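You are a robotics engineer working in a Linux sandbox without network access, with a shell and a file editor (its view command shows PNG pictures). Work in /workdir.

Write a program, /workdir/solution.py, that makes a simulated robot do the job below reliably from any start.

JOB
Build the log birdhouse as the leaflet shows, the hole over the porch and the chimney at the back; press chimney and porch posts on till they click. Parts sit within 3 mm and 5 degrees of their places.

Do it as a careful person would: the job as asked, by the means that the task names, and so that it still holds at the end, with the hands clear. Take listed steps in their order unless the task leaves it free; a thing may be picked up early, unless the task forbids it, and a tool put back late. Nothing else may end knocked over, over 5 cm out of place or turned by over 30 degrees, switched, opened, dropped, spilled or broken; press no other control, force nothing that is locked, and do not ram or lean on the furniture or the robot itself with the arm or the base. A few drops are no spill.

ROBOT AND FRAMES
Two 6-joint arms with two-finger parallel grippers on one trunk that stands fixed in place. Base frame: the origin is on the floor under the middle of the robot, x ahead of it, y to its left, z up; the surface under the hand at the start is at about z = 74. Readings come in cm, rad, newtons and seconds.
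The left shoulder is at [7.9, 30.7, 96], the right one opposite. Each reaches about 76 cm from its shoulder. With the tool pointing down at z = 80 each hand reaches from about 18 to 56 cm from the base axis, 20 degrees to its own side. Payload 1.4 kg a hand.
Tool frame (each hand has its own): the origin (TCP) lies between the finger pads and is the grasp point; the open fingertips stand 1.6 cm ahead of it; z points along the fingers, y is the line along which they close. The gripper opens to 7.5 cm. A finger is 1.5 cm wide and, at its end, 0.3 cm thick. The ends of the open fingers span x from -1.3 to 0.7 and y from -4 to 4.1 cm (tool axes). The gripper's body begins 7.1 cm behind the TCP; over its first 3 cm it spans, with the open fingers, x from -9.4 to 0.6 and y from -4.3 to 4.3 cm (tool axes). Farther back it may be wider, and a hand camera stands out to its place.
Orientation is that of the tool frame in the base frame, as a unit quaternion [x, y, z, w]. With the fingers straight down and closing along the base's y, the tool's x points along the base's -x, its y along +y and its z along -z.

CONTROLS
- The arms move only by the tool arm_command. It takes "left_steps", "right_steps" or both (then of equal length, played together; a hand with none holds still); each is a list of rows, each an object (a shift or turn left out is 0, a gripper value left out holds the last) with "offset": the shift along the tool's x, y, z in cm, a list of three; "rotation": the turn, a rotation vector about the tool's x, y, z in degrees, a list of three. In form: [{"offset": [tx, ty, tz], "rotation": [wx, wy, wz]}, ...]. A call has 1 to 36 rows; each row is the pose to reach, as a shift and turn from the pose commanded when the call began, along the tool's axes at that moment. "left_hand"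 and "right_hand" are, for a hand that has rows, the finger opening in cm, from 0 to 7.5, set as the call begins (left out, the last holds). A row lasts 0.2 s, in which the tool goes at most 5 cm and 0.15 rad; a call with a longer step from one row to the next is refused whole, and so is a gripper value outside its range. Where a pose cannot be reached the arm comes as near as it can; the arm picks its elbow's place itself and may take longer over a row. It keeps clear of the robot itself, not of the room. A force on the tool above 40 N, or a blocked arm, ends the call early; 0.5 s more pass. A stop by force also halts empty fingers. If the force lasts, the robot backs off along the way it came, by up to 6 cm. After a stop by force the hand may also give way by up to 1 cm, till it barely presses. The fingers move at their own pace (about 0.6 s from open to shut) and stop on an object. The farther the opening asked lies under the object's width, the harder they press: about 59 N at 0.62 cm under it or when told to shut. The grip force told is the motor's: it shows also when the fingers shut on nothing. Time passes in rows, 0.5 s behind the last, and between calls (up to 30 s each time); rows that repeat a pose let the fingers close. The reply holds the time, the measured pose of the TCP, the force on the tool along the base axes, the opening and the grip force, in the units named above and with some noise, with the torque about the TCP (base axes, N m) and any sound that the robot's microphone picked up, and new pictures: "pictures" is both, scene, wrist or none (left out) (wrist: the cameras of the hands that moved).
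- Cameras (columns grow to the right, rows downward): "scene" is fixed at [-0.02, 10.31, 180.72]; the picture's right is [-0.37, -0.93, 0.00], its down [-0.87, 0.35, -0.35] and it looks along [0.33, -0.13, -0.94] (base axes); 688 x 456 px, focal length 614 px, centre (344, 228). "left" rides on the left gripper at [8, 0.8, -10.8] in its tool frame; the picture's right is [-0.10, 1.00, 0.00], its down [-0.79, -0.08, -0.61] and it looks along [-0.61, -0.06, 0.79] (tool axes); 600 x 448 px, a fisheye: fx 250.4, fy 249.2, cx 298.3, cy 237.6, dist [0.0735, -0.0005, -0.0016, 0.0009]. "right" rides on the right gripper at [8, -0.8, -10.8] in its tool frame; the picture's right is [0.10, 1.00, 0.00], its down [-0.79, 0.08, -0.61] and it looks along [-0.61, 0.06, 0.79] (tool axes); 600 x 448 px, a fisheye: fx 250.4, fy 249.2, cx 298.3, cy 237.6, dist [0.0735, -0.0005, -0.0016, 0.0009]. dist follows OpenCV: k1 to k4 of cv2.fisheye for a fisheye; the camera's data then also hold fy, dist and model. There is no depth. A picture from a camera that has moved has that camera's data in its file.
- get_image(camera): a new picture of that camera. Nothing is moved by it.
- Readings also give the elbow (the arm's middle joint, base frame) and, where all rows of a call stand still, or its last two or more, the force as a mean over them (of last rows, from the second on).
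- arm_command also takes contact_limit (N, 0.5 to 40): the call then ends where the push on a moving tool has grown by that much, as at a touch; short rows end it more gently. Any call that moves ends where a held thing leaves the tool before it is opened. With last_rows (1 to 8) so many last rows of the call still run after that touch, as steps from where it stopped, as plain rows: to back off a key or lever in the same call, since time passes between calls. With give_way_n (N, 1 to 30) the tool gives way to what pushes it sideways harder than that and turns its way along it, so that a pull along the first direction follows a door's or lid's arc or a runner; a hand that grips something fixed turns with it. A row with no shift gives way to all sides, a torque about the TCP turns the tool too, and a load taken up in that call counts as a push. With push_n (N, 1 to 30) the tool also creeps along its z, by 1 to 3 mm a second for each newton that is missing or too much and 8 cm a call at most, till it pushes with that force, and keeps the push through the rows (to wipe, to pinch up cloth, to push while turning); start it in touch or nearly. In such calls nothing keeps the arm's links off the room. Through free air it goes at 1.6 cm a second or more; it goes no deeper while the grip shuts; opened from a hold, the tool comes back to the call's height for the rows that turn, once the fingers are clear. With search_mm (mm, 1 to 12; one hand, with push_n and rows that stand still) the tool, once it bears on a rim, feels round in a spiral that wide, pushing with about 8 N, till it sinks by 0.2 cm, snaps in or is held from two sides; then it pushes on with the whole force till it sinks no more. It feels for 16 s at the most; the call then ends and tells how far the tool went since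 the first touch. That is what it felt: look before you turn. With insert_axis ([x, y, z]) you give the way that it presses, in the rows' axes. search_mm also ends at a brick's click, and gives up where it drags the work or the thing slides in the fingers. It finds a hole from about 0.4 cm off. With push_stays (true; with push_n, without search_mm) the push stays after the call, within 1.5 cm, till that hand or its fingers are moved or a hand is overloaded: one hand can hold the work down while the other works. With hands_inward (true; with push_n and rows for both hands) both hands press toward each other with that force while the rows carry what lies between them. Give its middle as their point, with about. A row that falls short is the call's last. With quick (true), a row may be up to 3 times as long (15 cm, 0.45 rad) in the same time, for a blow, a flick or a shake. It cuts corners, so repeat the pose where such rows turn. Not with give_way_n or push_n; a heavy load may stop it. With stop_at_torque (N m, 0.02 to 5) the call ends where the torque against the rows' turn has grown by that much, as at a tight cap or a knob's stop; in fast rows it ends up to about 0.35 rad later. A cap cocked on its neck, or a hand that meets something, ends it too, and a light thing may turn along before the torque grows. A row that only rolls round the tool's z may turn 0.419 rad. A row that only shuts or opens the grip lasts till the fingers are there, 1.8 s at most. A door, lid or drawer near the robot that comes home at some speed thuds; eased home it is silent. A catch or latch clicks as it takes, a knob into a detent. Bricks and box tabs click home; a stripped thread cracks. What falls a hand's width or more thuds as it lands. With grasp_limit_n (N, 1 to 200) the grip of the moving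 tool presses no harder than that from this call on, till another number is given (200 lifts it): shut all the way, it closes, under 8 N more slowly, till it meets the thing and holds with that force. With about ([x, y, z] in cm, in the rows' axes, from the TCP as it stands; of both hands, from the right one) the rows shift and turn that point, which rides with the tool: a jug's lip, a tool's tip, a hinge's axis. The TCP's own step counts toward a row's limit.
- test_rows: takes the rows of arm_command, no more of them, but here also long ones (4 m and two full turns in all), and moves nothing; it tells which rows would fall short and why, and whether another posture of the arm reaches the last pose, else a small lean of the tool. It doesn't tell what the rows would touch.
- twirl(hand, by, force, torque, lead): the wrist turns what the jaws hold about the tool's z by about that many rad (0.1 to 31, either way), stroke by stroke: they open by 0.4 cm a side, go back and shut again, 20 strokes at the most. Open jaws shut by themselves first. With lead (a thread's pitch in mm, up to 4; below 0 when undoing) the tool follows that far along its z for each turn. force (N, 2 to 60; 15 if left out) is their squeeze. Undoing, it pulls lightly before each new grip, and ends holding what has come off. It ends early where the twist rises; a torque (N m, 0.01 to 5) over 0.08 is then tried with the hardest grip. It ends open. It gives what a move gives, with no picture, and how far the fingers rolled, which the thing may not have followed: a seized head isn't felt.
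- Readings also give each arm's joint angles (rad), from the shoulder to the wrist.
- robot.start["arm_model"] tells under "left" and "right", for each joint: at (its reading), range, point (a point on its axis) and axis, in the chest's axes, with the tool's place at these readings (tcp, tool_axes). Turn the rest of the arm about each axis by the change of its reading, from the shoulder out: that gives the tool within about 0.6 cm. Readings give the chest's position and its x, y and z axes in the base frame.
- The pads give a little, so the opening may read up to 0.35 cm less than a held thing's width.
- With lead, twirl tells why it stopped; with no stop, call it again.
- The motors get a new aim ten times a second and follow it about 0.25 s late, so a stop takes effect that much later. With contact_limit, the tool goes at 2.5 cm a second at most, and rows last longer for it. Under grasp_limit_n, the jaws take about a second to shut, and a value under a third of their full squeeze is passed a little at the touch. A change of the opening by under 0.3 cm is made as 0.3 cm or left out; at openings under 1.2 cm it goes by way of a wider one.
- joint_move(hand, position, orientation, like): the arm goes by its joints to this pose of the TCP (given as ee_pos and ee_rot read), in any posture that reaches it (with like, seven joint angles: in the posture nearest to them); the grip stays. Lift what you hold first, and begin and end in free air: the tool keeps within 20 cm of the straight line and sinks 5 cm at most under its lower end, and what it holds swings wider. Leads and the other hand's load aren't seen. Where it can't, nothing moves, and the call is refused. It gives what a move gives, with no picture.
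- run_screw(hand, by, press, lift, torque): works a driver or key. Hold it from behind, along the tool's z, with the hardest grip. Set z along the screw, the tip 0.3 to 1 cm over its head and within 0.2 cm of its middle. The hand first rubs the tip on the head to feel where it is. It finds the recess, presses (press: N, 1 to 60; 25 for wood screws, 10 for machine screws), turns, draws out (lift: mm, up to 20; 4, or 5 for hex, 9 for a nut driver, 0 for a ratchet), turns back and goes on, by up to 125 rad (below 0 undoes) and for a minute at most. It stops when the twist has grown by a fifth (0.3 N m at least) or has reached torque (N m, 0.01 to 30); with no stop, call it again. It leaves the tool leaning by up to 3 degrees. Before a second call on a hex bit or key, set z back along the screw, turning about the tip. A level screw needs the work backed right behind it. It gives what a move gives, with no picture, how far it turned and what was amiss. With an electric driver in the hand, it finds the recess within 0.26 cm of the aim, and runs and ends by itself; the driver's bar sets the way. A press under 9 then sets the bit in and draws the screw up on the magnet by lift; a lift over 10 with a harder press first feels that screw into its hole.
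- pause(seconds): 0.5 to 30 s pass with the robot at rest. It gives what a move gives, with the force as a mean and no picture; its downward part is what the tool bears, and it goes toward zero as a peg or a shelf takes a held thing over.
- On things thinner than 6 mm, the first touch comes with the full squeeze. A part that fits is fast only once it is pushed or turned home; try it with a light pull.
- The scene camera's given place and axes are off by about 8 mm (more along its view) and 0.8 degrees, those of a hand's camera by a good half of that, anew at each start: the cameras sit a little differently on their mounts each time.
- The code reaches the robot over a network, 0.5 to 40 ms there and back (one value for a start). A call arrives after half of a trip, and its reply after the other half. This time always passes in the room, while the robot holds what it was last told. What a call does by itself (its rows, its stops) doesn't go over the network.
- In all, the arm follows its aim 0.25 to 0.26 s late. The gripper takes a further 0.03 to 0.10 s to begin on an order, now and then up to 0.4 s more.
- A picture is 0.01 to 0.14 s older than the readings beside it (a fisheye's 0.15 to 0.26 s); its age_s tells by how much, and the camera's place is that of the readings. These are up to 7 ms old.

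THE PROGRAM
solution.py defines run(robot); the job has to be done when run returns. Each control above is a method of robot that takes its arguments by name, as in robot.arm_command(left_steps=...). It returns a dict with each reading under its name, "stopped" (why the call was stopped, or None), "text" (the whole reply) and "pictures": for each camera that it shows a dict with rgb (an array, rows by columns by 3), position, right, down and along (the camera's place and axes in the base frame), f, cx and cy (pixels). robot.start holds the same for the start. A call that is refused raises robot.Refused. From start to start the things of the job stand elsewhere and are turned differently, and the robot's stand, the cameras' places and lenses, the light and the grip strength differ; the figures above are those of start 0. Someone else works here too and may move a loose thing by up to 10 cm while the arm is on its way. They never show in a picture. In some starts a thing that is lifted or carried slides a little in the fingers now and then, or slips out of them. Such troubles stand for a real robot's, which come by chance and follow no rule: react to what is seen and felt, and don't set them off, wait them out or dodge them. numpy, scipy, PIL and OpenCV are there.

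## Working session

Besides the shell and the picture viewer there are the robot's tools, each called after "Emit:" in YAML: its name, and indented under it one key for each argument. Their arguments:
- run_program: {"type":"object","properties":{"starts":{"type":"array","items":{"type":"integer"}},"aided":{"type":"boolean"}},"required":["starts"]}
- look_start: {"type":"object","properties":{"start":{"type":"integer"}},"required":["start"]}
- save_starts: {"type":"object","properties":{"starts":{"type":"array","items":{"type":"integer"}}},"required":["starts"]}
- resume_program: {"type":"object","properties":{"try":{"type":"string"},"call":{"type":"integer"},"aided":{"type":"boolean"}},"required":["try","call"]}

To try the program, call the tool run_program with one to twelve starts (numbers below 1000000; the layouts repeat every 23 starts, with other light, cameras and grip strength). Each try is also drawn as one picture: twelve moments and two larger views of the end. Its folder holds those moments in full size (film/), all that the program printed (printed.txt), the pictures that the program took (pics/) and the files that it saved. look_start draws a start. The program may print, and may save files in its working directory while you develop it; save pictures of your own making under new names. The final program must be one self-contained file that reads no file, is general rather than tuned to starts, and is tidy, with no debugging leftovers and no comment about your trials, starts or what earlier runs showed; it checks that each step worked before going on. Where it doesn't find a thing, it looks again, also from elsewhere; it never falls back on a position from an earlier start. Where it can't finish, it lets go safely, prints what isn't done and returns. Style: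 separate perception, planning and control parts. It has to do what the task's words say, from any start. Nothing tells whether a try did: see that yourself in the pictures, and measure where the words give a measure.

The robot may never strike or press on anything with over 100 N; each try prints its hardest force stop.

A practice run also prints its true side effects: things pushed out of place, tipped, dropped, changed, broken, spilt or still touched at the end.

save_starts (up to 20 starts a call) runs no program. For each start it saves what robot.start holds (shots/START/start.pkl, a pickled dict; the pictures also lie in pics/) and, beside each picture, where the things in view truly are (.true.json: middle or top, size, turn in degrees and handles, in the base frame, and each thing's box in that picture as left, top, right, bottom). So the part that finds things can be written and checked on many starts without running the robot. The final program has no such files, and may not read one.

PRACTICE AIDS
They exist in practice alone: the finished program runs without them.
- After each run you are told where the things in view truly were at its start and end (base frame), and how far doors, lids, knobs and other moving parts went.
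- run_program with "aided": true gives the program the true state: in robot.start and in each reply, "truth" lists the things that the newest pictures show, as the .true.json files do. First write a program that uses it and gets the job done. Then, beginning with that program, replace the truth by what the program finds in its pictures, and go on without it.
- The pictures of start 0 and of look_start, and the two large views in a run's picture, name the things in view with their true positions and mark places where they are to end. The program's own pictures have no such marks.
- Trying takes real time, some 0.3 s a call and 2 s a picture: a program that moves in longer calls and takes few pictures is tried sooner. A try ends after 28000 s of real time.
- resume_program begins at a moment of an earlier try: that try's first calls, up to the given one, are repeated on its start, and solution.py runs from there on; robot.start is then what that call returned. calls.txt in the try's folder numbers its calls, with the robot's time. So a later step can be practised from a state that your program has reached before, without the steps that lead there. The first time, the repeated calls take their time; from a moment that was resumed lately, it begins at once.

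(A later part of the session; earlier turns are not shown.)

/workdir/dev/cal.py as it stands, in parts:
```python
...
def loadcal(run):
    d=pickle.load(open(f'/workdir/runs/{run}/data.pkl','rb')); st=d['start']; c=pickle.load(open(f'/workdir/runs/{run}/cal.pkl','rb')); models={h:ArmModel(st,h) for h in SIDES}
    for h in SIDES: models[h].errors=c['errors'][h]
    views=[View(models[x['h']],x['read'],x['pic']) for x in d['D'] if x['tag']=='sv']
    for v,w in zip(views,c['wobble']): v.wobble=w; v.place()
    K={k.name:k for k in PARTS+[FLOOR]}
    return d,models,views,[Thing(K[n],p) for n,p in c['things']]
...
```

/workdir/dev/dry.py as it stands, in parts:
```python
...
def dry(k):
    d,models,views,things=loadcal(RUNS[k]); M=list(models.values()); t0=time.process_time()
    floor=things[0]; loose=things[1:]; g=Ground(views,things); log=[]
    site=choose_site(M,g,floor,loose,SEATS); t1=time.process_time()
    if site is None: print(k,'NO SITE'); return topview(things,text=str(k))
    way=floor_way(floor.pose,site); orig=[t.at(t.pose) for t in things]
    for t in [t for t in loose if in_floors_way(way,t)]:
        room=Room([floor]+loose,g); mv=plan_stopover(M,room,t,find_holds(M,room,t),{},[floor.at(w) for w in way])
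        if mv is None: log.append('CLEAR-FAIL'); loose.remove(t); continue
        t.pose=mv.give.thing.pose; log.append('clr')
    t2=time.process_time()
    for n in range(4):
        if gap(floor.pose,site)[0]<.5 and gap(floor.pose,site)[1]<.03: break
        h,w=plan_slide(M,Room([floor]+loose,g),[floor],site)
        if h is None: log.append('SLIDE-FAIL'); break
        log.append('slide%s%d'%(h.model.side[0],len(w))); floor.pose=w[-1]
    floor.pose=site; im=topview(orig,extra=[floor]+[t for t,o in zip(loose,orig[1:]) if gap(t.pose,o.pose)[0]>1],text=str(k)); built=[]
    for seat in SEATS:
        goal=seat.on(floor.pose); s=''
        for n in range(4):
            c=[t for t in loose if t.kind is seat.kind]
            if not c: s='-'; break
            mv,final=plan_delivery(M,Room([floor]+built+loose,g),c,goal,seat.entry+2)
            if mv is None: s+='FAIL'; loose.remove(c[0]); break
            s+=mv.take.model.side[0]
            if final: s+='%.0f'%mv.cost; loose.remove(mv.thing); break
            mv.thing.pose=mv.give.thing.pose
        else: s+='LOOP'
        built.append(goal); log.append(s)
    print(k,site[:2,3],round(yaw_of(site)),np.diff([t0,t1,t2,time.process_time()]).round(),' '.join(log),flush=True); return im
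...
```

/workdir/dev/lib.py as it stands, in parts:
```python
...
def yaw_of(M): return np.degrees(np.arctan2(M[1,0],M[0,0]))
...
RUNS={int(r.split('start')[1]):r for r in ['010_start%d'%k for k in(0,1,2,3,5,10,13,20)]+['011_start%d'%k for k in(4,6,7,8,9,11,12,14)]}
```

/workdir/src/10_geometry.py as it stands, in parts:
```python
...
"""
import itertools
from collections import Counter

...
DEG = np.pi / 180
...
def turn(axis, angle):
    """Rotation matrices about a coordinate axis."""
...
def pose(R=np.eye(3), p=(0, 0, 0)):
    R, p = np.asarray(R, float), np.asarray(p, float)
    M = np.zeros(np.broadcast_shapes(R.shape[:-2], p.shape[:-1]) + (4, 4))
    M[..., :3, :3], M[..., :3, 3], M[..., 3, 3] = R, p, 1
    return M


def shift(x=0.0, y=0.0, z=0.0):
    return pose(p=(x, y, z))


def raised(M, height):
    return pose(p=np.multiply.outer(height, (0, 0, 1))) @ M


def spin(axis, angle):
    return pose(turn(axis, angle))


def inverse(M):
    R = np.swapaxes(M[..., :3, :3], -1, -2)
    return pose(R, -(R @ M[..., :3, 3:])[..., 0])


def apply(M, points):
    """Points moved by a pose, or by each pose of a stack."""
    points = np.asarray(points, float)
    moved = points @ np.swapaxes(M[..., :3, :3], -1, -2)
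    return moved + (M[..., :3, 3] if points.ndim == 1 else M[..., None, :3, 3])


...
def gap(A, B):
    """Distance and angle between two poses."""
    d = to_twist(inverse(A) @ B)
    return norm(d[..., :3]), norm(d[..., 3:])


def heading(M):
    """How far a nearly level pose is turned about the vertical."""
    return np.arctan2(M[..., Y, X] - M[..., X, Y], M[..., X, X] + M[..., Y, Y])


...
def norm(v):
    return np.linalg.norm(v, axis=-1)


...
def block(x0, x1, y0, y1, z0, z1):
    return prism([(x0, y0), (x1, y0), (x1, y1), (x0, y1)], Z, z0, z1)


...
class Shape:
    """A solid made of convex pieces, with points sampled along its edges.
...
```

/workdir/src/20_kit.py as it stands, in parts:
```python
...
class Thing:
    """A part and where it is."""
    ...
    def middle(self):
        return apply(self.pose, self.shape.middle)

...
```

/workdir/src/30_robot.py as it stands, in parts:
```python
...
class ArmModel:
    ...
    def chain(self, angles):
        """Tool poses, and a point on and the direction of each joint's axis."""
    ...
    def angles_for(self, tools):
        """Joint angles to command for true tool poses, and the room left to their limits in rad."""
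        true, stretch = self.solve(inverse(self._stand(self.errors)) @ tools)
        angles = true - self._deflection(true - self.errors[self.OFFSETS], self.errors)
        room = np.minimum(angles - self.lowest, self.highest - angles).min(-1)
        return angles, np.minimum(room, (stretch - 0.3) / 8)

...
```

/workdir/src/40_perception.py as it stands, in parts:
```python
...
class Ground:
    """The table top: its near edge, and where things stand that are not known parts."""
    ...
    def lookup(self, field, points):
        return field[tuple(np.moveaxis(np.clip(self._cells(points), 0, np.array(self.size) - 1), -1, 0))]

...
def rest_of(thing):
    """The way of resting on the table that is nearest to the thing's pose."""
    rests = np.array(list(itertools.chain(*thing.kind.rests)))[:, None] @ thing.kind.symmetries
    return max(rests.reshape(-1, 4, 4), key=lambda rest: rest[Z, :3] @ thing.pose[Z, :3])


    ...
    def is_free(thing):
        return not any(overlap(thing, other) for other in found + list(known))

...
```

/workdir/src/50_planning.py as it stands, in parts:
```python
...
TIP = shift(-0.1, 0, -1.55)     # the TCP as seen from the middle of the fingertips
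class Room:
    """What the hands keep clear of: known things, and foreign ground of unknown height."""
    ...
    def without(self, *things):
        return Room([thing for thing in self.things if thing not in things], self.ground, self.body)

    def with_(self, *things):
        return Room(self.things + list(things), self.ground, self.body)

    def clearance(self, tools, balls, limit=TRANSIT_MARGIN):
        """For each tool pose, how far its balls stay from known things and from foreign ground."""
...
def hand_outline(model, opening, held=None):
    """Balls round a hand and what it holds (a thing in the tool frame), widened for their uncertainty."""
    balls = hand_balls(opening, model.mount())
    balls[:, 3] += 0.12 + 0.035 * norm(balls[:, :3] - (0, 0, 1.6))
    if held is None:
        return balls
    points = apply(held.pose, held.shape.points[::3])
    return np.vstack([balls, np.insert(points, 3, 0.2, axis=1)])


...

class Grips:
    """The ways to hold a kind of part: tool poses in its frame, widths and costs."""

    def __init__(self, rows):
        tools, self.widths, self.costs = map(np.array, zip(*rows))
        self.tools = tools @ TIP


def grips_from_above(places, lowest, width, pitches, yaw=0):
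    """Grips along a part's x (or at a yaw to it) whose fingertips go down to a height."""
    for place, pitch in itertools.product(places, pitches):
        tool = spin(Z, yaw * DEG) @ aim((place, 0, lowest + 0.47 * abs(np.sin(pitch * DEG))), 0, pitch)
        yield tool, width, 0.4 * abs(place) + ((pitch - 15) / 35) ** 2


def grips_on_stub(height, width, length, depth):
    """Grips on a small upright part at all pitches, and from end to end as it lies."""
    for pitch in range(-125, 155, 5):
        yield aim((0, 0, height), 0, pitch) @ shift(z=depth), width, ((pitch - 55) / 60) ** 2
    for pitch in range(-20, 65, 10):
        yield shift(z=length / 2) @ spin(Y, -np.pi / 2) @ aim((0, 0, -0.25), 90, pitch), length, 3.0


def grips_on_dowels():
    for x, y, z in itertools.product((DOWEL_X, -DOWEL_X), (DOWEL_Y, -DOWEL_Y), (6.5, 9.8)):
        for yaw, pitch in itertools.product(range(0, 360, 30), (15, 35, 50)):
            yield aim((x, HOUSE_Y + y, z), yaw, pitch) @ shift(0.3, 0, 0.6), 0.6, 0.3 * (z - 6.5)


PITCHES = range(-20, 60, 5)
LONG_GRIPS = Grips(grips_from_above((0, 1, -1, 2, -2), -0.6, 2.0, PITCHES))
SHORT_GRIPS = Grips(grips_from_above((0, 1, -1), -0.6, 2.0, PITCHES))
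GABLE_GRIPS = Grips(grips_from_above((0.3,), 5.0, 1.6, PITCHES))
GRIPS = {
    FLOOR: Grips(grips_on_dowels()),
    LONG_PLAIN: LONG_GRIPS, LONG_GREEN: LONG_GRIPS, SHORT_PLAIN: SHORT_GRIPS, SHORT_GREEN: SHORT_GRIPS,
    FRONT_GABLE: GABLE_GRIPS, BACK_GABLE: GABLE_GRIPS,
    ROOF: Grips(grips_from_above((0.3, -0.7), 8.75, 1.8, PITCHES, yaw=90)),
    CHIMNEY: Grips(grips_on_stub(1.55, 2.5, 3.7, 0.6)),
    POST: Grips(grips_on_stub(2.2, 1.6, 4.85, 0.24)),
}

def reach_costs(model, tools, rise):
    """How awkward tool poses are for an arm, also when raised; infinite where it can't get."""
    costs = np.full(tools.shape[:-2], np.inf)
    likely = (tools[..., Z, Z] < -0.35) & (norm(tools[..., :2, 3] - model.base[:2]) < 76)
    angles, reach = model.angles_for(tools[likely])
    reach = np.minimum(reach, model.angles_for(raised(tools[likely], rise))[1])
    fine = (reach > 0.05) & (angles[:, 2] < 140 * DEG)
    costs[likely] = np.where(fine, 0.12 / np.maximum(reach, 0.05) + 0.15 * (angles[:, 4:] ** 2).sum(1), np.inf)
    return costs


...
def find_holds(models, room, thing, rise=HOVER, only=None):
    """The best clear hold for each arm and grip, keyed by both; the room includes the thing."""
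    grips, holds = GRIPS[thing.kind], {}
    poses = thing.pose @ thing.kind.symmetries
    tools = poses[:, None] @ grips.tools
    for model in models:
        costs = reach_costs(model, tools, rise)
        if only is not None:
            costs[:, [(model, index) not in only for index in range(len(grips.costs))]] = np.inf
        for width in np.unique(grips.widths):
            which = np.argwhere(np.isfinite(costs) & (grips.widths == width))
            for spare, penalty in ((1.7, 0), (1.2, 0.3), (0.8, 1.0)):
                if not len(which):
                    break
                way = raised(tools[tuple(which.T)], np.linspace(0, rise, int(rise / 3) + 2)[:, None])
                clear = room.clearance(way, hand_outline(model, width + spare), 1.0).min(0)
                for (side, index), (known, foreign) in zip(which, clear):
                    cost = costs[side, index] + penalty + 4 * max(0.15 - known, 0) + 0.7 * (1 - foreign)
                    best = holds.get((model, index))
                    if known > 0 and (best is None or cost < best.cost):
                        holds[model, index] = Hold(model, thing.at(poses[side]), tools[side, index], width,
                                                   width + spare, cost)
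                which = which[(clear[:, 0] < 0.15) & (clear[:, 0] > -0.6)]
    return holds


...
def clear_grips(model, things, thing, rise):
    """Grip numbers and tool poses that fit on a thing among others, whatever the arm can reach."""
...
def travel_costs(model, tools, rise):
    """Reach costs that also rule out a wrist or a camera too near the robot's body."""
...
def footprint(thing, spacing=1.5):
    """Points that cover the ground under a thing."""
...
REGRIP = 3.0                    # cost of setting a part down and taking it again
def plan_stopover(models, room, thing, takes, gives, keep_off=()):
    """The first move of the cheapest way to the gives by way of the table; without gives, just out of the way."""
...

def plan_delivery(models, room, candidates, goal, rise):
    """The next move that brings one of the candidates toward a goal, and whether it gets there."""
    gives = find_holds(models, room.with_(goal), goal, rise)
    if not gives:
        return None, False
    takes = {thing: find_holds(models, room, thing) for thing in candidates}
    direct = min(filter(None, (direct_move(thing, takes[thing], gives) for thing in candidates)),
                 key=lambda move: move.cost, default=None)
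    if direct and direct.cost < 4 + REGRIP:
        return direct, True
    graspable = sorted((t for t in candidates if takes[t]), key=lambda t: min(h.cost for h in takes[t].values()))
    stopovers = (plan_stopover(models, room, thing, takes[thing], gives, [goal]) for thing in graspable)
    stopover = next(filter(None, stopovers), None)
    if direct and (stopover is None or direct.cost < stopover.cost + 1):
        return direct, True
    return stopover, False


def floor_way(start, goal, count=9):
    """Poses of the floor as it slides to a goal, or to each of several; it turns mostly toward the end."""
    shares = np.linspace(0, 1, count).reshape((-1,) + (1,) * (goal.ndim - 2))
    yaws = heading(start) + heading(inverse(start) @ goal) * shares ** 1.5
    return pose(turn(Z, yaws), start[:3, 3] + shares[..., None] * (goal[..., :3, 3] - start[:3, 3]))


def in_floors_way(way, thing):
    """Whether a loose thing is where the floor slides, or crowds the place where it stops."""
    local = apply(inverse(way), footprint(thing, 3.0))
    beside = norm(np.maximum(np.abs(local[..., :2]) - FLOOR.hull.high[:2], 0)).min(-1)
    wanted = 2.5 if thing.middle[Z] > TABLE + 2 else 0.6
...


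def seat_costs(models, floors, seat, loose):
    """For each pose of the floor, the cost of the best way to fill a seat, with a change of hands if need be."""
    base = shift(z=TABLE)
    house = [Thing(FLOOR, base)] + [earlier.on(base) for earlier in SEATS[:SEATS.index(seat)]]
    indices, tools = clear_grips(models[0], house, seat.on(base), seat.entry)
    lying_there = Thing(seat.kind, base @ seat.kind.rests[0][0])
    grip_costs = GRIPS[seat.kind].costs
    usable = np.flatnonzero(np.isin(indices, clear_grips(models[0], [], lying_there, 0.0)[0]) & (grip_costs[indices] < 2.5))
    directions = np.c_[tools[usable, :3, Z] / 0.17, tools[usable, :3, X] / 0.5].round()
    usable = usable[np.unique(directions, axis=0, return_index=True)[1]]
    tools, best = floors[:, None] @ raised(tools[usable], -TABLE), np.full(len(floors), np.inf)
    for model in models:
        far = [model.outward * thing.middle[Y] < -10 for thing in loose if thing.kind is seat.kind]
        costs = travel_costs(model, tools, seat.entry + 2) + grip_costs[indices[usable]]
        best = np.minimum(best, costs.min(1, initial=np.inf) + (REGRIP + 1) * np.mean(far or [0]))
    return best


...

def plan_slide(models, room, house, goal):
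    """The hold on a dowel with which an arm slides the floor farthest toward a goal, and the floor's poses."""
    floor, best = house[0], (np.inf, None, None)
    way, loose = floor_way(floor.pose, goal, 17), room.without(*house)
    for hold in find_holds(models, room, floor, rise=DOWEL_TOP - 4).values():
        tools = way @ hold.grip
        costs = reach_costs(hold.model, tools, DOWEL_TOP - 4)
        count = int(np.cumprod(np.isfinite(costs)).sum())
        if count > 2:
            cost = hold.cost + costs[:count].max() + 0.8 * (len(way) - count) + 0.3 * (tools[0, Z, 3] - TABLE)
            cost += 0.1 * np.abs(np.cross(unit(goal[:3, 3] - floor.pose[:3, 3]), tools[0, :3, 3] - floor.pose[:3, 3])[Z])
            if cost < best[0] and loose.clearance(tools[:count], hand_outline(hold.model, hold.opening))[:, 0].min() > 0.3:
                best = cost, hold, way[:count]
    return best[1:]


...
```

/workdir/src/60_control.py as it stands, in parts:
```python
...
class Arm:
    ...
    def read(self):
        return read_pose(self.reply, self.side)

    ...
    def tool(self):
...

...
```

View /tmp/m1.png

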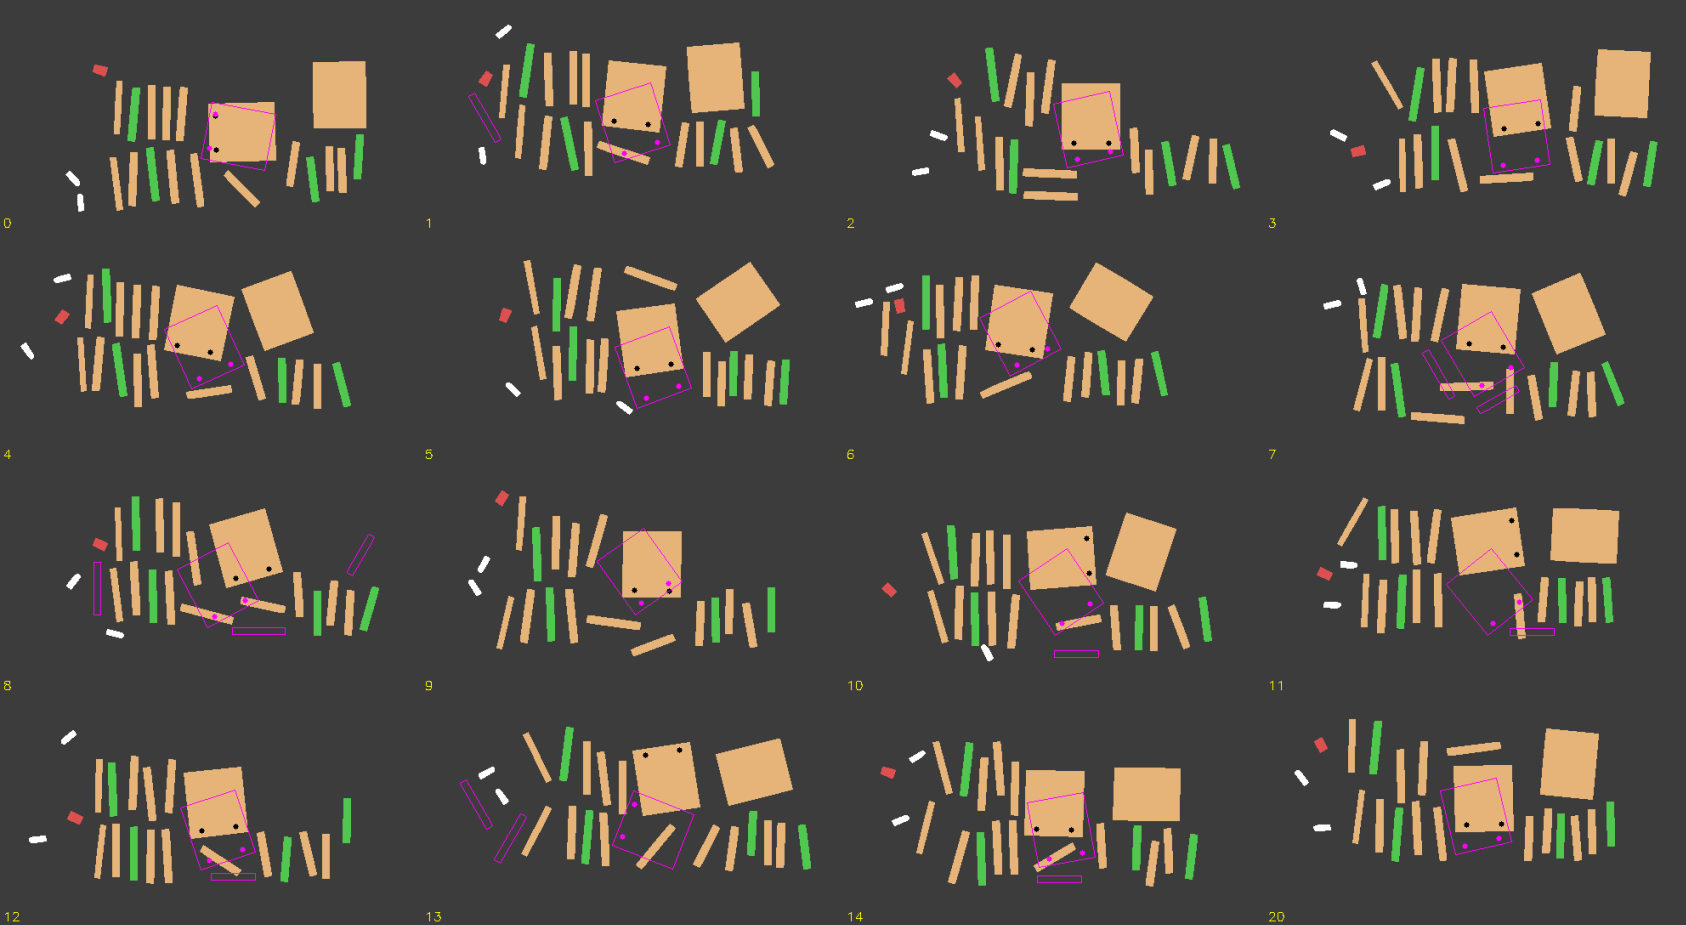

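```bash
cd /workdir && python3 - <<'E'
s=open('src/50_planning.py').read()
a=s.index('class Grips:'); b=s.index('def reach_costs(')
s=s[:a]+'''class Grips:
    """The ways to hold a kind of part: tool poses in its frame, widths and costs.

    The firm ones serve for building, the makeshift ones only to fetch a part nearer.
    """

    def __init__(self, firm, makeshift=()):
        firm = list(firm)
        tools, self.widths, self.costs = map(np.array, zip(*firm, *makeshift))
        self.tools, self.firm = tools @ TIP, np.arange(len(tools)) < len(firm)
        self.costs[~self.firm] += 2.5


def tips_at(x, y, lowest, yaw, pitch):
    """The fingertips over a point, with their lower corner at a height."""
    return aim((x, y, lowest + 0.47 * abs(np.sin(pitch * DEG))), yaw, pitch)


def grips_along(places, lowest, width, yaw=0):
    """Grips from above on the sides of a part that runs along its x, or at a yaw to that."""
    for place, pitch in itertools.product(places, range(-20, 60, 5)):
        yield spin(Z, yaw * DEG) @ tips_at(place, 0, lowest, 0, pitch), width, 0.4 * abs(place) + ((pitch - 15) / 35) ** 2


def grips_on_log_end(shape):
    """One finger goes into a notch, the other beyond the log's end."""
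    for end, pitch in itertools.product((1, -1), (10, 25, 35, 45, 50)):
        yield tips_at(end * (shape.high[X] - 0.6), 0.15, 0.6, 90, pitch), 1.2, 0.5


def grips_on_roof_peg():
    for yaw, pitch in itertools.product(range(0, 360, 30), (20, 35, 50)):
        yield tips_at(0, CHIMNEY_Y, RIDGE + 0.25, yaw, pitch) @ shift(-0.2), 0.6, 0.0


def grips_on_stub(height, width, depth):
    """Grips on a small upright part; laid on its side, it is met at a pitch 90 degrees less."""
    for pitch in range(40, 75, 5):
        yield aim((0, 0, height), 0, pitch) @ shift(z=depth), width, ((pitch - 55) / 15) ** 2


def grips_on_lying_stub(shape):
    """Grips along a small lying part, a little skew to it, and from end to end."""
    length, width = shape.high[Z], 2 * shape.high[X]
    upright = shift(z=0.45 * length) @ spin(Y, -np.pi / 2)
    for pitch in (0, 15, 30, 40, 45):
        for way, skew in itertools.product((0, 180), (0, 20, -20)):
            tips = tips_at(0, 0, -0.36 * width, way + skew, pitch)
            yield upright @ tips, width + abs(skew) / 25, abs(skew) / 15 - 2
        yield shift(z=0.05 * length) @ upright @ tips_at(0, 0, -0.36 * width, 90, pitch), length, 0.0


def grips_on_dowels():
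    for x, y, z in itertools.product((DOWEL_X, -DOWEL_X), (DOWEL_Y, -DOWEL_Y), (6.5, 9.9)):
        for yaw, pitch in itertools.product(range(0, 360, 30), (15, 35, 50)):
            yield tips_at(x, HOUSE_Y + y, z, yaw, pitch) @ shift(0.1, 0, 0.2), 0.6, 0.3 * (z - 6.5)


LONG_GRIPS = Grips(grips_along((0, 1, -1, 2, -2), -0.6, 2.0), grips_on_log_end(LONG_SHAPE))
SHORT_GRIPS = Grips(grips_along((0, 1, -1), -0.6, 2.0), grips_on_log_end(SHORT_SHAPE))
GABLE_GRIPS = Grips(grips_along((0.3,), 5.0, 1.6))
GRIPS = {
    FLOOR: Grips(grips_on_dowels()),
    LONG_PLAIN: LONG_GRIPS, LONG_GREEN: LONG_GRIPS, SHORT_PLAIN: SHORT_GRIPS, SHORT_GREEN: SHORT_GRIPS,
    FRONT_GABLE: GABLE_GRIPS, BACK_GABLE: GABLE_GRIPS,
    ROOF: Grips(itertools.chain(*(grips_along((0.3, -0.7), 8.75, 1.8, yaw) for yaw in (90, -90))), grips_on_roof_peg()),
    CHIMNEY: Grips(grips_on_stub(1.55, 2.5, 0.6), grips_on_lying_stub(CHIMNEY_SHAPE)),
    POST: Grips(grips_on_stub(2.2, 1.6, 0.24), grips_on_lying_stub(POST_SHAPE)),
}


'''+s[b:]
s=s.replace('''    gives = find_holds(models, room.with_(goal), goal, rise)
''','''    firm = list(itertools.product(models, np.flatnonzero(GRIPS[goal.kind].firm)))
    gives = find_holds(models, room.with_(goal), goal, rise, only=firm)
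''')
s=s.replace('''    grip_costs = GRIPS[seat.kind].costs
    usable = np.flatnonzero(np.isin(indices, clear_grips(models[0], [], lying_there, 0.0)[0]) & (grip_costs[indices] < 2.5))
''','''    grips = GRIPS[seat.kind]
    usable = np.flatnonzero(np.isin(indices, clear_grips(models[0], [], lying_there, 0.0)[0]) & grips.firm[indices])
''').replace("+ grip_costs[indices[usable]]","+ grips.costs[indices[usable]]")
s=s.replace("    grips, holds = GRIPS[thing.kind], {}\n","    grips, holds, only = GRIPS[thing.kind], {}, only and set(only)\n")
open('src/50_planning.py','w').write(s)
E
(./py dry.py 1 4 5 > /tmp/o1 2>&1 & ./py dry.py 12 20 6 > /tmp/o2 2>&1; wait; cat /tmp/o1 /tmp/o2 | tail -n 30)
```

```text
1 [44. -2.] -72 [7. 0. 9.] clr slidel17 l1 l0 r0 r1 l1 l0 r0 r0 l1 l0 r0 r1 l1 l0 l1 l1 rr1 lr0 lr1 ll1
4 [46.  0.] -66 [7. 0. 9.] slidel17 l1 l0 r0 l1 l1 l0 r0 r2 l1 l1 r0 r1 l1 l3 l1 l1 rr1 lr0 lr1 FAIL
5 [40. -8.] -70 [8. 0. 9.] slidel17 l1 l0 r0 r0 l1 l1 r0 r1 l1 l0 r0 r0 l1 FAIL l1 l1 rr1 lr1 l1 l1
12 [40. -4.] -72 [7. 0. 9.] clr slidel17 l1 l0 r0 r0 l0 l0 r0 r1 l1 l2 r0 r0 l1 l3 l1 l1 - l1 lr2 lr1
20 [44. -2.] -77 [6. 0. 9.] slider17 l1 l0 r0 r1 l1 l0 r0 r0 l1 l1 r0 r1 l1 FAIL l1 l1 rr1 lr1 l4 lr1
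6 [50.  8.] -62 [7. 0. 8.] slidel17 l1 l0 r2 l1 l1 l0 r1 r2 l1 l0 r1 l3 l1 l1 l1 l1 r2 lr1 ll1 lr1
```

```bash
cd /workdir && cat > /tmp/t.py <<'E'
from cal import *
for k,kind in ((5,LONG_PLAIN),(20,LONG_PLAIN),(4,POST)):
    d,models,views,things=loadcal(RUNS[k]); t=max((t for t in things if t.kind is kind),key=lambda t:t.middle[0]); print(k,t.middle,yaw_of(t.pose@inverse(rest_of(t)))); G=GRIPS[kind]
    for m in models.values():
        T=(t.pose@kind.symmetries)[:,None]@G.tools; c=reach_costs(m,T,HOVER); a,r=m.angles_for(T); r=np.where(T[...,2,2]<-.35,r,-9)
        idx=np.argsort(-r.ravel())[:6]
        for j in idx:
            s,i=np.unravel_index(j,r.shape); B=hand_outline(m,G.widths[i]+1.2); cl=[Room([t]).clearance(T[s,i][None],B[[b]])[0,0] for b in range(len(B))]
            print(m.side,i,G.firm[i],G.widths[i],round(r[s,i],3),round(c[s,i],2),np.degrees(a[s,i]).round(),round(min(cl),2),B[np.argmin(cl)])
E
./py /tmp/t.py
```

```text
5 [66.24 -7.26 75.  ] 70.20682463263762
left 89 False 1.2 0.02 inf [-26.   8.  16.  57.   3.   9.] -0.01 [ 0.44 -1.33  1.48  0.3 ]
left 88 False 1.2 -0.206 inf [-26.   2.   1.  42.   2.   9.] -0.01 [ 0.44 -1.33  1.48  0.3 ]
left 84 False 1.2 -0.428 inf [-39.   1.   1.  47.  13.  18.] -0.01 [0.44 1.33 1.48 0.3 ]
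left 83 False 1.2 -0.646 inf [-39.   2.   1.  41.  11.  19.] -0.01 [0.44 1.33 1.48 0.3 ]
left 87 False 1.2 -0.705 inf [-25.   4.   1.  30.   1.   9.] -0.02 [ 0.44 -1.33  1.48  0.3 ]
left 82 False 1.2 -1.126 inf [-38.   4.   1.  29.   8.  20.] -0.02 [0.44 1.33 1.48 0.3 ]
right 84 False 1.2 0.874 0.23 [ 23.  31.  62.  73. -32. -29.] -0.01 [0.44 1.33 1.48 0.3 ]
right 83 False 1.2 0.687 0.26 [ 22.  29.  55.  64. -28. -31.] -0.01 [0.44 1.33 1.48 0.3 ]
right 82 False 1.2 0.279 0.59 [ 20.  22.  36.  43. -22. -32.] -0.02 [0.44 1.33 1.48 0.3 ]
right 79 True 2.0 0.198 0.82 [10. 14. 31. 53. 45. 47.] -1.07 [  9.29  -1.17 -13.1    2.73]
right 47 True 2.0 0.146 1.04 [11. 12. 28. 52. 45. 46.] -1.07 [  9.29  -1.17 -13.1    2.73]
right 15 True 2.0 0.092 1.55 [12. 10. 23. 50. 44. 45.] -1.07 [  9.29  -1.17 -13.1    2.73]
20 [63.9  -1.43 75.  ] 97.14734496579734
left 89 False 1.2 0.695 0.24 [-29.  28.  55.  71.  27.  25.] -0.01 [ 0.44 -1.33  1.48  0.3 ]
left 88 False 1.2 0.499 0.31 [-28.  25.  47.  61.  25.  26.] -0.01 [ 0.44 -1.33  1.48  0.3 ]
left 87 False 1.2 0.066 inf [-26.  14.  21.  36.  19.  28.] -0.02 [ 0.44 -1.33  1.48  0.3 ]
left 79 True 2.0 -0.201 inf [-17.  -1.   0.  31. -48. -52.] -1.55 [  9.99   1.33 -13.31   2.75]
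left 47 True 2.0 -0.242 inf [-18.  -1.   0.  32. -48. -51.] -1.55 [  9.99   1.33 -13.31   2.75]
left 15 True 2.0 -0.286 inf [-19.  -1.   0.  33. -47. -50.] -1.55 [  9.99   1.33 -13.31   2.75]
right 84 False 1.2 0.864 0.16 [ 23.  30.  61.  81. -12. -12.] -0.01 [0.44 1.33 1.48 0.3 ]
right 83 False 1.2 0.644 0.21 [ 23.  27.  53.  70. -11. -13.] -0.01 [0.44 1.33 1.48 0.3 ]
right 82 False 1.2 0.156 1.08 [ 22.  18.  28.  45.  -9. -14.] -0.02 [0.44 1.33 1.48 0.3 ]
right 89 False 1.2 0.131 1.08 [ 37.  13.  26.  59. -23. -22.] -0.01 [ 0.44 -1.33  1.48  0.3 ]
right 88 False 1.2 -0.075 inf [ 37.   2.  -0.  40. -20. -24.] -0.01 [ 0.44 -1.33  1.48  0.3 ]
right 81 False 1.2 -0.374 inf [ 21.   5.  -0.  19.  -6. -15.] -0.03 [0.44 1.33 1.48 0.3 ]
4 [66.14 41.84 74.8 ] 103.46097514795352
left 11 False 2.4000000000000004 0.89 0.34 [  5.  28.  80. 113.   9. -67.] -1.44 [ 0.44 -1.93  1.48  0.32]
left 9 False 2.4000000000000004 0.867 0.35 [ 15.  29.  81. 115.   0.  68.] -1.44 [0.44 1.93 1.48 0.32]
left 25 False 2.4000000000000004 0.83 0.41 [ 16.  29.  62.  75. -28. -70.] -0.87 [ 0.44 -1.93  1.48  0.32]
left 32 False 2.4000000000000004 0.818 0.45 [ 19.  27.  64.  80. -39. -71.] -0.86 [ 0.44 -1.93  1.48  0.32]
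left 23 False 2.4000000000000004 0.768 0.46 [ 5. 28. 59. 70. 35. 74.] -0.87 [0.44 1.93 1.48 0.32]
left 39 False 2.4000000000000004 0.748 0.48 [ 21.  26.  63.  83. -45. -71.] -1.32 [  8.7    0.66 -12.26   2.69]
right 35 False 1.6 -2.17 inf [50. -8.  0. 81. 14. 70.] -1.05 [0.44 1.53 1.48 0.31]
right 28 False 1.6 -2.212 inf [51. -8.  0. 79.  8. 70.] -1.05 [0.44 1.53 1.48 0.31]
right 21 False 1.6 -2.363 inf [53. -7.  0. 75. -3. 69.] -1.06 [0.44 1.53 1.48 0.31]
right 36 False 2.4000000000000004 -2.419 inf [50. -4.  0. 63. 17. 88.] -1.22 [0.44 1.93 1.48 0.32]
right 29 False 2.4000000000000004 -2.431 inf [51. -4.  0. 63. 11. 87.] -1.22 [0.44 1.93 1.48 0.32]
right 12 False 2.4000000000000004 -2.474 inf [  54.   -7.    0.   63.  -32. -136.] -1.88 [-8.5  -3.5  -7.6   1.58]
```

```bash
cd /workdir && python3 - <<'E'
s=open('src/50_planning.py').read()
s=s.replace("0.12 + 0.035 * norm(balls[:, :3] - (0, 0, 1.6))","0.06 + 0.04 * norm(balls[:, [X, Z]] - (0, 1.6))")
s=s.replace("upright @ tips_at(0, 0, -0.36 * width, 90, pitch), length, 0.0","upright @ tips_at(0, pitch / 120, -0.38 * width, 90, pitch), length, 0.0")
open('src/50_planning.py','w').write(s)
E
(./py dry.py 4 5 > /tmp/o1 2>&1 & ./py dry.py 20 6 > /tmp/o2 2>&1; wait; cat /tmp/o1 /tmp/o2 | tail -n 30); head -c 1500 runs/017_start0/calls.txt; echo; sed -n '62,68p' runs/017_start0/calls.txt | cut -c1-200
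```

```text
4 [46.  0.] -66 [8. 0. 9.] slidel17 l1 l0 r0 l1 l1 l0 r0 r2 l1 l1 r0 r1 l1 l3 l1 l1 rr1 lr0 lr1 FAIL
5 [40. -8.] -70 [7. 0. 8.] slidel17 l1 l0 r0 r0 l1 l1 r0 r1 l1 l0 r0 r0 l1 FAIL l1 l1 rr1 lr1 l1 l1
20 [44. -2.] -77 [ 7.  0. 11.] slider17 l1 l0 r0 r1 l1 l0 r0 r0 l1 l1 r0 r1 l1 rr1 l1 l1 rr1 lr1 l3 lr1
6 [50.  8.] -62 [7. 0. 8.] slidel17 l1 l0 r2 l1 l1 l0 r1 r2 l1 l0 r1 l3 l1 l1 l1 l1 r2 lr1 ll1 lr1
1 1.6 s arm_command
2 1.6 s get_image
3 3.3 s arm_command
4 3.3 s get_image
5 6.0 s arm_command
6 6.0 s get_image
7 7.3 s arm_command
8 7.4 s get_image
9 9.1 s arm_command
10 9.1 s get_image
11 11.2 s arm_command
12 11.2 s get_image
13 13.9 s arm_command
14 13.9 s get_image
15 17.5 s arm_command
16 17.5 s get_image
17 20.2 s arm_command
18 20.2 s get_image
19 22.1 s arm_command
20 22.1 s get_image
21 24.1 s arm_command
22 24.1 s get_image
23 26.0 s arm_command
24 26.0 s get_image
25 28.5 s arm_command
26 28.5 s get_image
27 31.1 s arm_command
28 33.8 s arm_command
29 33.8 s get_image
30 35.1 s arm_command
31 35.1 s get_image
32 36.8 s arm_command
33 36.8 s get_image
34 39.0 s arm_command
35 39.0 s get_image
36 41.7 s arm_command
37 41.7 s get_image
38 45.2 s arm_command
39 45.2 s get_image
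40 47.9 s arm_command
41 47.9 s get_image
42 49.9 s arm_command
43 49.9 s get_image
44 51.8 s arm_command
45 51.8 s get_image
46 53.7 s arm_command
47 53.7 s get_image
48 56.2 s arm_command
49 56.2 s get_image
50 58.8 s arm_command
51 59.0 s test_rows
52 61.5 s arm_command
53 61.5 s get_image
54 63.0 s arm_command
55 65.1 s arm_command
56 66.2 s arm_command
57 68.1 s arm_command
58 68.1 s get_image
59 68.2 s test_rows
60 72.9 s arm_command
61 73.4 s test_rows
62 78.7 s arm_command
63 78.7 s get_image
64 79.5 s test_rows
65 87.2 s arm_command
66 88.0 s arm_command
67 88.0 s get_image
68 88.5 s test_rows
69 95.5 s arm_command
70 95.5 s get_image
71 95.6 s test_rows
72 102.6 s arm_command
73 1
62 78.7 s arm_command
63 78.7 s get_image
64 79.5 s test_rows
65 87.2 s arm_command
66 88.0 s arm_command
67 88.0 s get_image
68 88.5 s test_rows
```

```bash
cd /workdir && cat > /tmp/t.py <<'E'
from cal import *
for k,kind in ((5,LONG_PLAIN),(4,POST)):
    d,models,views,things=loadcal(RUNS[k]); t=max((t for t in things if t.kind is kind),key=lambda t:t.middle[0]); G=GRIPS[kind]; M=list(models.values())
    H=find_holds(M,Room([t]),t); print(k,[(m.side,int(i),round(h.cost,1)) for (m,i),h in H.items()])
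    for m in M:
        T=(t.pose@kind.symmetries)[:,None]@G.tools; a,r=m.angles_for(T); c=reach_costs(m,T,HOVER)
        for s,i in np.argwhere(np.isfinite(c)&(G.widths==(1.2 if k==5 else G.widths.max()))):
            B=hand_outline(m,G.widths[i]+1.2); cl=[Room([t]).clearance(T[s,i][None],B[[b]])[0,0] for b in range(len(B))]
            if min(cl)>-.5: print(m.side,i,round(r[s,i],3),round(c[s,i],2),np.degrees(a[s,i]).round(),round(min(cl),2),B[np.argmin(cl)])
E
./py /tmp/t.py
```

```text
5 [('right', 82, np.float64(0.9)), ('right', 83, np.float64(0.5)), ('right', 84, np.float64(0.5)), ('right', 78, np.float64(2.5))]
right 82 0.279 0.59 [ 20.  22.  36.  43. -22. -32.] 0.07 [0.44 1.33 1.48 0.21]
right 83 0.687 0.26 [ 22.  29.  55.  64. -28. -31.] 0.08 [0.44 1.33 1.48 0.21]
right 84 0.874 0.23 [ 23.  31.  62.  73. -32. -29.] 0.09 [0.44 1.33 1.48 0.21]
4 []
```

```bash
cd /workdir && cat > /tmp/t.py <<'E'
from cal import *
k=4;kind=POST
d,models,views,things=loadcal(RUNS[k]); t=max((t for t in things if t.kind is kind),key=lambda t:t.middle[0]); G=GRIPS[kind]; M=list(models.values()); m=M[0]
T=(t.pose@kind.symmetries)[:,None]@G.tools; a,r=m.angles_for(T); c=reach_costs(m,T,HOVER)
print(np.unique(G.widths), kind.shape.high, kind.shape.low)
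for i in np.flatnonzero(G.widths==G.widths.max()):
  for s in np.argsort(T[:,i,2,2])[:2]:
    B=hand_outline(m,G.widths[i]+1.2); cl=[Room([t]).clearance(T[s,i][None],B[[b]])[0,0] for b in range(len(B))]
    print(i,T[s,i,:3,2],round(r[s,i],3),round(c[s,i],2),np.degrees(a[s,i]).round(),round(min(cl),2),B[np.argmin(cl)])
d,models,views,things=loadcal(RUNS[5]); t=max((t for t in things if t.kind is LONG_PLAIN),key=lambda t:t.middle[0]); M=list(models.values()); g=Ground(views,things)
H=find_holds(M,Room(things,g),t); print([(m.side,int(i),round(h.cost,1)) for (m,i),h in H.items()])
E
./py /tmp/t.py
```

```text
[1.6  2.4  4.84] [0.8  0.8  4.84] [-0.8 -0.8  0. ]
13 [-0. -0. -1.] -1.052 inf [  11.    4.   -0.   -3.    2. -178.] 0.05 [0.44 3.15 1.48 0.21]
13 [-0.49 -0.12 -0.87] -2.06 inf [  11.    2.   -0.  -32.    1. -179.] -0.04 [0.44 3.15 1.48 0.21]
20 [-0.25 -0.06 -0.97] -1.266 inf [  11.    4.   -0.  -18.    1. -178.] 0.08 [0.44 3.15 1.48 0.21]
20 [ 0.25  0.06 -0.97] -1.051 inf [  11.   22.   40.   35.    3. -178.] 0.06 [-0.35  3.15  1.48  0.21]
27 [ 0.  0. -1.] -1.052 inf [  11.    4.   -0.   -3.    2. -178.] 0.21 [0.44 3.15 1.48 0.21]
27 [-0.49 -0.12 -0.87] -2.068 inf [  11.    2.   -0.  -32.    1. -179.] 0.11 [0.44 3.15 1.48 0.21]
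34 [-0.17 -0.04 -0.98] -1.054 inf [  11.    4.   -0.  -14.    2. -178.] 0.17 [0.44 3.15 1.48 0.21]
34 [ 0.33  0.08 -0.94] -1.052 inf [  11.   26.   52.   47.    3. -178.] 0.07 [-0.35  3.15  1.48  0.21]
41 [-0.25 -0.06 -0.97] -1.259 inf [  11.    4.   -0.  -18.    1. -178.] 0.14 [0.44 3.15 1.48 0.21]
41 [ 0.25  0.06 -0.97] -1.051 inf [  11.   22.   41.   35.    3. -178.] 0.08 [-0.35  3.15  1.48  0.21]
[]
```

```bash
cd /workdir && python3 - <<'E'
s=open('src/50_planning.py').read()
s=s.replace('''        yield shift(z=0.05 * length) @ upright @ tips_at(0, pitch / 120, -0.38 * width, 90, pitch), length, 0.0
''','''        for way in (1, -1):
            yield upright @ tips_at(0.05 * length, way * pitch / 120, -0.38 * width, way * 90, pitch), length, 0.0
''')
open('src/50_planning.py','w').write(s)
E
cat > /tmp/t.py <<'E'
from cal import *
d,models,views,things=loadcal(RUNS[5]); t=max((t for t in things if t.kind is LONG_PLAIN),key=lambda t:t.middle[0]); M=list(models.values()); g=Ground(views,things)
F=pose(turn(Z,-70*DEG),(40,-8,74)); house=[Thing(FLOOR,F)]+[s.on(F) for s in SEATS[:13]]; rest=[x for x in things if x.kind in PARTS[4:]]
for name,R in (('all',house+rest),('house',house),('rest',rest)):
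    H=find_holds(M,Room(R+[t],g),t); print(name,[(m.side,int(i),round(h.cost,1)) for (m,i),h in H.items()])
E
./py /tmp/t.py
```

```text
all []
house [('right', 78, np.float64(2.5))]
rest [('right', 82, np.float64(0.9)), ('right', 83, np.float64(0.5)), ('right', 84, np.float64(0.5))]
```

```bash
cd /workdir && python3 - <<'E'
s=open('src/50_planning.py').read()
a=s.index('def seat_costs('); b=s.index('def plan_slide(')
s=s[:a]+'''def house_before(seat, floor_pose):
    """The floor and what is built on it by the time that a seat is due."""
    return [Thing(FLOOR, floor_pose)] + [earlier.on(floor_pose) for earlier in SEATS[:SEATS.index(seat)]]


def last_seat(kind):
    return [seat for seat in SEATS if seat.kind is kind][-1]


def seat_costs(models, floors, seat, loose):
    """For each pose of the floor, the cost of the best way to fill a seat, with a change of hands if need be."""
    base, grips = shift(z=TABLE), GRIPS[seat.kind]
    indices, tools = clear_grips(models[0], house_before(seat, base), seat.on(base), seat.entry)
    lying_there = Thing(seat.kind, base @ seat.kind.rests[0][0])
    usable = np.flatnonzero(np.isin(indices, clear_grips(models[0], [], lying_there, 0.0)[0]) & grips.firm[indices])
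    directions = np.c_[tools[usable, :3, Z] / 0.17, tools[usable, :3, X] / 0.5].round()
    usable = usable[np.unique(directions, axis=0, return_index=True)[1]]
    tools, best = floors[:, None] @ raised(tools[usable], -TABLE), np.full(len(floors), np.inf)
    for model in models:
        far = [model.outward * thing.middle[Y] < -10 for thing in loose if thing.kind is seat.kind]
        costs = travel_costs(model, tools, seat.entry + 2) + grips.costs[indices[usable]]
        best = np.minimum(best, costs.min(1, initial=np.inf) + (REGRIP + 1) * np.mean(far or [0]))
    return best


def rank_sites(models, ground, floor, loose, seats):
    """Places for the floor from which the arms reach all the seats, and their costs."""
    places = np.array(list(itertools.product(np.arange(32, 55, 2), np.arange(-16, 17, 2), [TABLE])))
    yaws = heading(floor.pose) + np.arange(-180, 180, 12) * DEG
    sites = np.concatenate([floor.pose[None], pose(turn(Z, yaws)[:, None], places).reshape(-1, 4, 4)])
    distance, angle = gap(floor.pose, sites)
    costs = np.r_[-2 * REGRIP, np.zeros(len(sites) - 1)] + 0.1 * distance + 3 * angle
    outline = footprint(Thing(FLOOR, pose()), 4.0)
    costs[1:][apply(sites[1:], outline)[..., X].min(1) < ground.near_edge - 1] = np.inf
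    for number, seat in enumerate(sorted(seats, key=lambda seat: not seat.clicks)):
        if number == min(2, len(seats) - 1):
            way = floor_way(floor.pose, sites)
            foreign = ground.lookup(ground.foreign, apply(way, outline)).min(-1)
            costs[foreign.min(0) < np.minimum(1.0, foreign[0] - 0.1)] = np.inf
            costs += (REGRIP + 1) * sum(in_floors_way(way, thing) for thing in loose)
        keep = np.argsort(costs)[:min(np.isfinite(costs).sum(), 5000 if number < 3 else 1000 if number < 7 else 300)]
        if not len(keep):
            break
        sites, costs = sites[keep], costs[keep] + seat_costs(models, sites[keep], seat, loose)
    return sites, costs


def choose_site(models, room, house, seats):
    """Where the floor should stand, and which loose parts have to make way first; None if nowhere."""
    loose, best = room.without(*house).things, (np.inf, None)
    sites, costs = rank_sites(models, room.ground, house[0], loose, seats)
    holds = {thing: list(find_holds(models, Room([thing], room.ground), thing).values()) for thing in loose}
    graspable = functools.cache(lambda thing: bool(find_holds(models, room, thing)))

    def walled_in(thing, site):
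        walls = Room(house_before(last_seat(thing.kind), site))
        return norm(thing.middle - site[:3, 3]) < 35 and holds[thing] and not any(
            walls.clearance(hold.tool[None], hand_outline(hold.model, hold.opening))[0, 0] > 0.1
            for hold in holds[thing])

    for index in np.argsort(costs)[:40]:
        if costs[index] < best[0]:
            way = floor_way(house[0].pose, sites[index])
            movers = [thing for thing in loose if in_floors_way(way, thing)]
            walled = [thing for thing in loose if thing not in movers and walled_in(thing, sites[index])]
            cost = costs[index] + (REGRIP + 1) * len(walled) + 20 * sum(not graspable(t) for t in movers + walled)
            best = min(best, (cost, (sites[index], movers + walled)), key=lambda option: option[0])
    return best[1]


'''+s[b:]
s=s.replace('''def plan_delivery(models, room, candidates, goal, rise):
    """The next move that brings one of the candidates toward a goal, and whether it gets there."""
    firm = list(itertools.product(models, np.flatnonzero(GRIPS[goal.kind].firm)))
    gives = find_holds(models, room.with_(goal), goal, rise, only=firm)
    if not gives:
''','''def firm_holds(models, room, goal, rise):
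    firm = itertools.product(models, np.flatnonzero(GRIPS[goal.kind].firm))
    return find_holds(models, room.with_(goal), goal, rise, only=list(firm))


def plan_unblocking(models, room, loose, target, is_free):
    """A move that takes away a loose part which keeps the hands from a target."""
    near = [thing for thing in loose if thing is not target and norm(thing.middle - target.middle) < 25]
    near.sort(key=lambda thing: norm(thing.middle - target.middle) - 2 * thing.middle[Z])
    culprits = [thing for thing in near if is_free(room.without(thing))]
    for thing in culprits or (near if is_free(room.without(*near)) else []):
        zone = target.at(target.pose)
        zone.shape = Shape([block(-9, 9, -9, 9, -9, 9)], step=20)
        move = plan_stopover(models, room, thing, find_holds(models, room, thing), {}, [zone, thing])
        if move:
            return move
    return None


def plan_delivery(models, room, candidates, goal, rise):
    """The next move that brings one of the candidates toward a goal, and whether it gets there."""
    gives = firm_holds(models, room, goal, rise)
    if not gives:
''')
open('src/50_planning.py','w').write(s)
s=open('src/10_geometry.py').read()
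s=s.replace('import itertools\n','import functools\nimport itertools\n')
open('src/10_geometry.py','w').write(s)
s=open('dev/dry.py').read()
s=s.replace("site=choose_site(M,g,floor,loose,SEATS)","site,movers=choose_site(M,Room(things,g),[floor],SEATS)").replace("for t in [t for t in loose if in_floors_way(way,t)]:","for t in movers:").replace("mv=plan_stopover(M,room,t,find_holds(M,room,t),{},","mv=plan_stopover(M,room.with_(*house_before(last_seat(t.kind),site)),t,find_holds(M,room,t),{},")
open('dev/dry.py','w').write(s)
E
(./py dry.py 4 5 0 1 2 3 7 8 > /tmp/o1 2>&1 & ./py dry.py 20 6 9 10 11 12 13 14 > /tmp/o2 2>&1; wait; cat /tmp/o1 /tmp/o2 | tail -n 30)
```

```text
4 [46.  0.] -66 [ 8.  0. 10.] slidel17 l1 l0 r0 l1 l1 l0 r0 r2 l1 l1 r0 r1 l1 l3 l1 l1 rr1 lr0 lr1 ll1
5 [40. -8.] -70 [8. 0. 8.] slidel17 l1 l0 r0 r0 l1 l1 r0 r1 l1 l0 r0 r0 l1 FAIL l1 l1 rr1 lr1 l1 l1
0 [ 40. -10.] 145 [ 8.  0. 12.] slider17 l1 l1 r0 r0 l1 r1 r0 r1 l1 r2 r0 lr0 r1 ll0 l1 ll1 r1 l4 ll1 ll1
1 [44. -2.] -72 [7. 0. 8.] clr slidel17 l1 l0 r0 r1 l1 l0 r0 r0 l1 l0 r0 r1 l1 l0 l1 l1 rr1 lr0 lr1 FAIL
2 [ 42. -12.] -78 [8. 0. 7.] slider17 r1 r1 r0 r0 r1 l1 r0 r0 r1 l1 r0 r1 l1 l1 l1 l1 - lr0 l1 l4
3 [ 42. -14.] -82 [9. 0. 7.] slider17 r1 r1 r0 r0 r1 l1 r0 r0 r1 l1 r0 r1 l1 r4 l2 r3 rr1 l1 l1 l5
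7 [44. -4.] -59 [8. 1. 9.] clr clr slider17 l1 l0 r0 r0 l1 l1 r0 r0 l1 l1 r0 l1 l1 l1 l2 l1 rr1 - lr1 lr1
8 [44. -4.] -63 [8. 1. 7.] clr clr clr slider17 l1 l0 r0 r0 l1 l0 r0 r0 l1 l1 r0 r0 l1 l1 l1 l1 - l1 l1 lr1
20 [44. -2.] -77 [ 7.  0. 11.] slider17 l1 l0 r0 r1 l1 l0 r0 r0 l1 l1 r0 r1 l1 rr1 l1 l1 rr1 lr1 l3 lr1
6 [50.  8.] -62 [7. 0. 7.] slidel17 l1 l0 r2 l1 l1 l0 r1 r2 l1 l0 r1 l3 l1 l1 l1 l1 r2 lr1 ll1 lr1
9 [48. -4.] -55 [8. 0. 8.] slider17 l2 l1 r1 r1 l1 l1 r1 r1 l1 l1 r1 r1 l1 l1 l1 l1 - lr0 lr1 lr1
10 [42. -4.] -56 [8. 1. 7.] clr slidel17 l0 l0 r0 r1 l0 l0 r1 r2 l0 l0 r1 r2 l0 l0 l1 l1 r1 lr0 l1 -
11 [42. -6.] -51 [7. 0. 9.] clr slidel17 l1 l0 r0 r0 l0 l0 r0 r0 l0 l0 r0 r1 l1 l1 l1 l1 r1 lr0 l1 lr1
12 [40. -4.] -72 [8. 0. 9.] clr slidel17 l1 l0 r0 r0 l0 l0 r0 r1 l1 l2 r0 r0 l1 l2 l1 l1 - l1 lr2 lr1
13 [40. -8.] 135 [8. 1. 8.] clr clr slider17 l1 l0 r0 r0 l0 l0 r0 r0 l0 l1 r0 r0 l1 l1 l1 l1 rr1 - ll1 ll1
14 [40. -4.] -80 [8. 0. 8.] clr slider17 l1 l0 r0 r0 l1 l0 r0 r0 l1 l0 r1 r1 l1 l0 l1 l1 r1 l3 l1 lr1
```

```bash
cd /workdir && cat > /tmp/t.py <<'E'
from cal import *
k=1;kind=POST
d,models,views,things=loadcal(RUNS[k]); t=max((t for t in things if t.kind is kind),key=lambda t:t.middle[0]); G=GRIPS[kind]; M=list(models.values()); m=M[0]
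print(t.middle,yaw_of(t.pose@inverse(rest_of(t))))
T=(t.pose@kind.symmetries)[:,None]@G.tools; a,r=m.angles_for(T); c=reach_costs(m,T,HOVER); r2=m.angles_for(raised(T,HOVER))[1]
for s,i in np.argwhere((r>-.2)&(T[...,2,2]<-.35)):
    B=hand_outline(m,G.widths[i]+1.2); cl=[Room([t]).clearance(T[s,i][None],B[[b]])[0,0] for b in range(len(B))]
    if min(cl)>-.25: print(i,G.widths[i],T[s,i,:3,2],round(r[s,i],3),round(r2[s,i],3),round(c[s,i],2),np.degrees(a[s,i]).round(),round(min(cl),2),B[np.argmin(cl)])
print(m.lowest/DEG,m.highest/DEG,m.links,m.wrist)
E
./py /tmp/t.py
```

```text
[70.81 35.93 74.8 ] -50.8189506035468
32 2.4000000000000004 [ 0.55 -0.33 -0.77] -0.143 -0.172 inf [ 10.   2.   0.  32. -25. -35.] 0.15 [0.44 1.93 1.48 0.21]
37 4.83645151245496 [ 0.5   0.41 -0.77] -0.151 -0.178 inf [ 1.  2.  0. 33. 23. 30.] 0.12 [0.44 3.15 1.48 0.21]
40 2.4000000000000004 [ 0.61 -0.36 -0.71] 0.051 0.03 inf [ 11.  10.  19.  47. -28. -34.] 0.16 [0.44 1.93 1.48 0.21]
45 4.83645151245496 [ 0.55  0.45 -0.71] 0.046 0.027 inf [-0. 10. 19. 48. 26. 29.] 0.12 [0.44 3.15 1.48 0.21]
21 4.83645151245496 [ 0.55  0.45 -0.71] 0.048 0.03 inf [-0. 10. 19. 49. 26. 29.] 0.04 [0.44 3.15 1.48 0.21]
[-173.    -27.99  -11.73  -11.74  -88.   -118.  ] [148.   178.01 161.27 164.26  88.   118.  ] [ 2.01 26.4  25.23  7.4 ] [ -4.4    0.   -16.62]
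```

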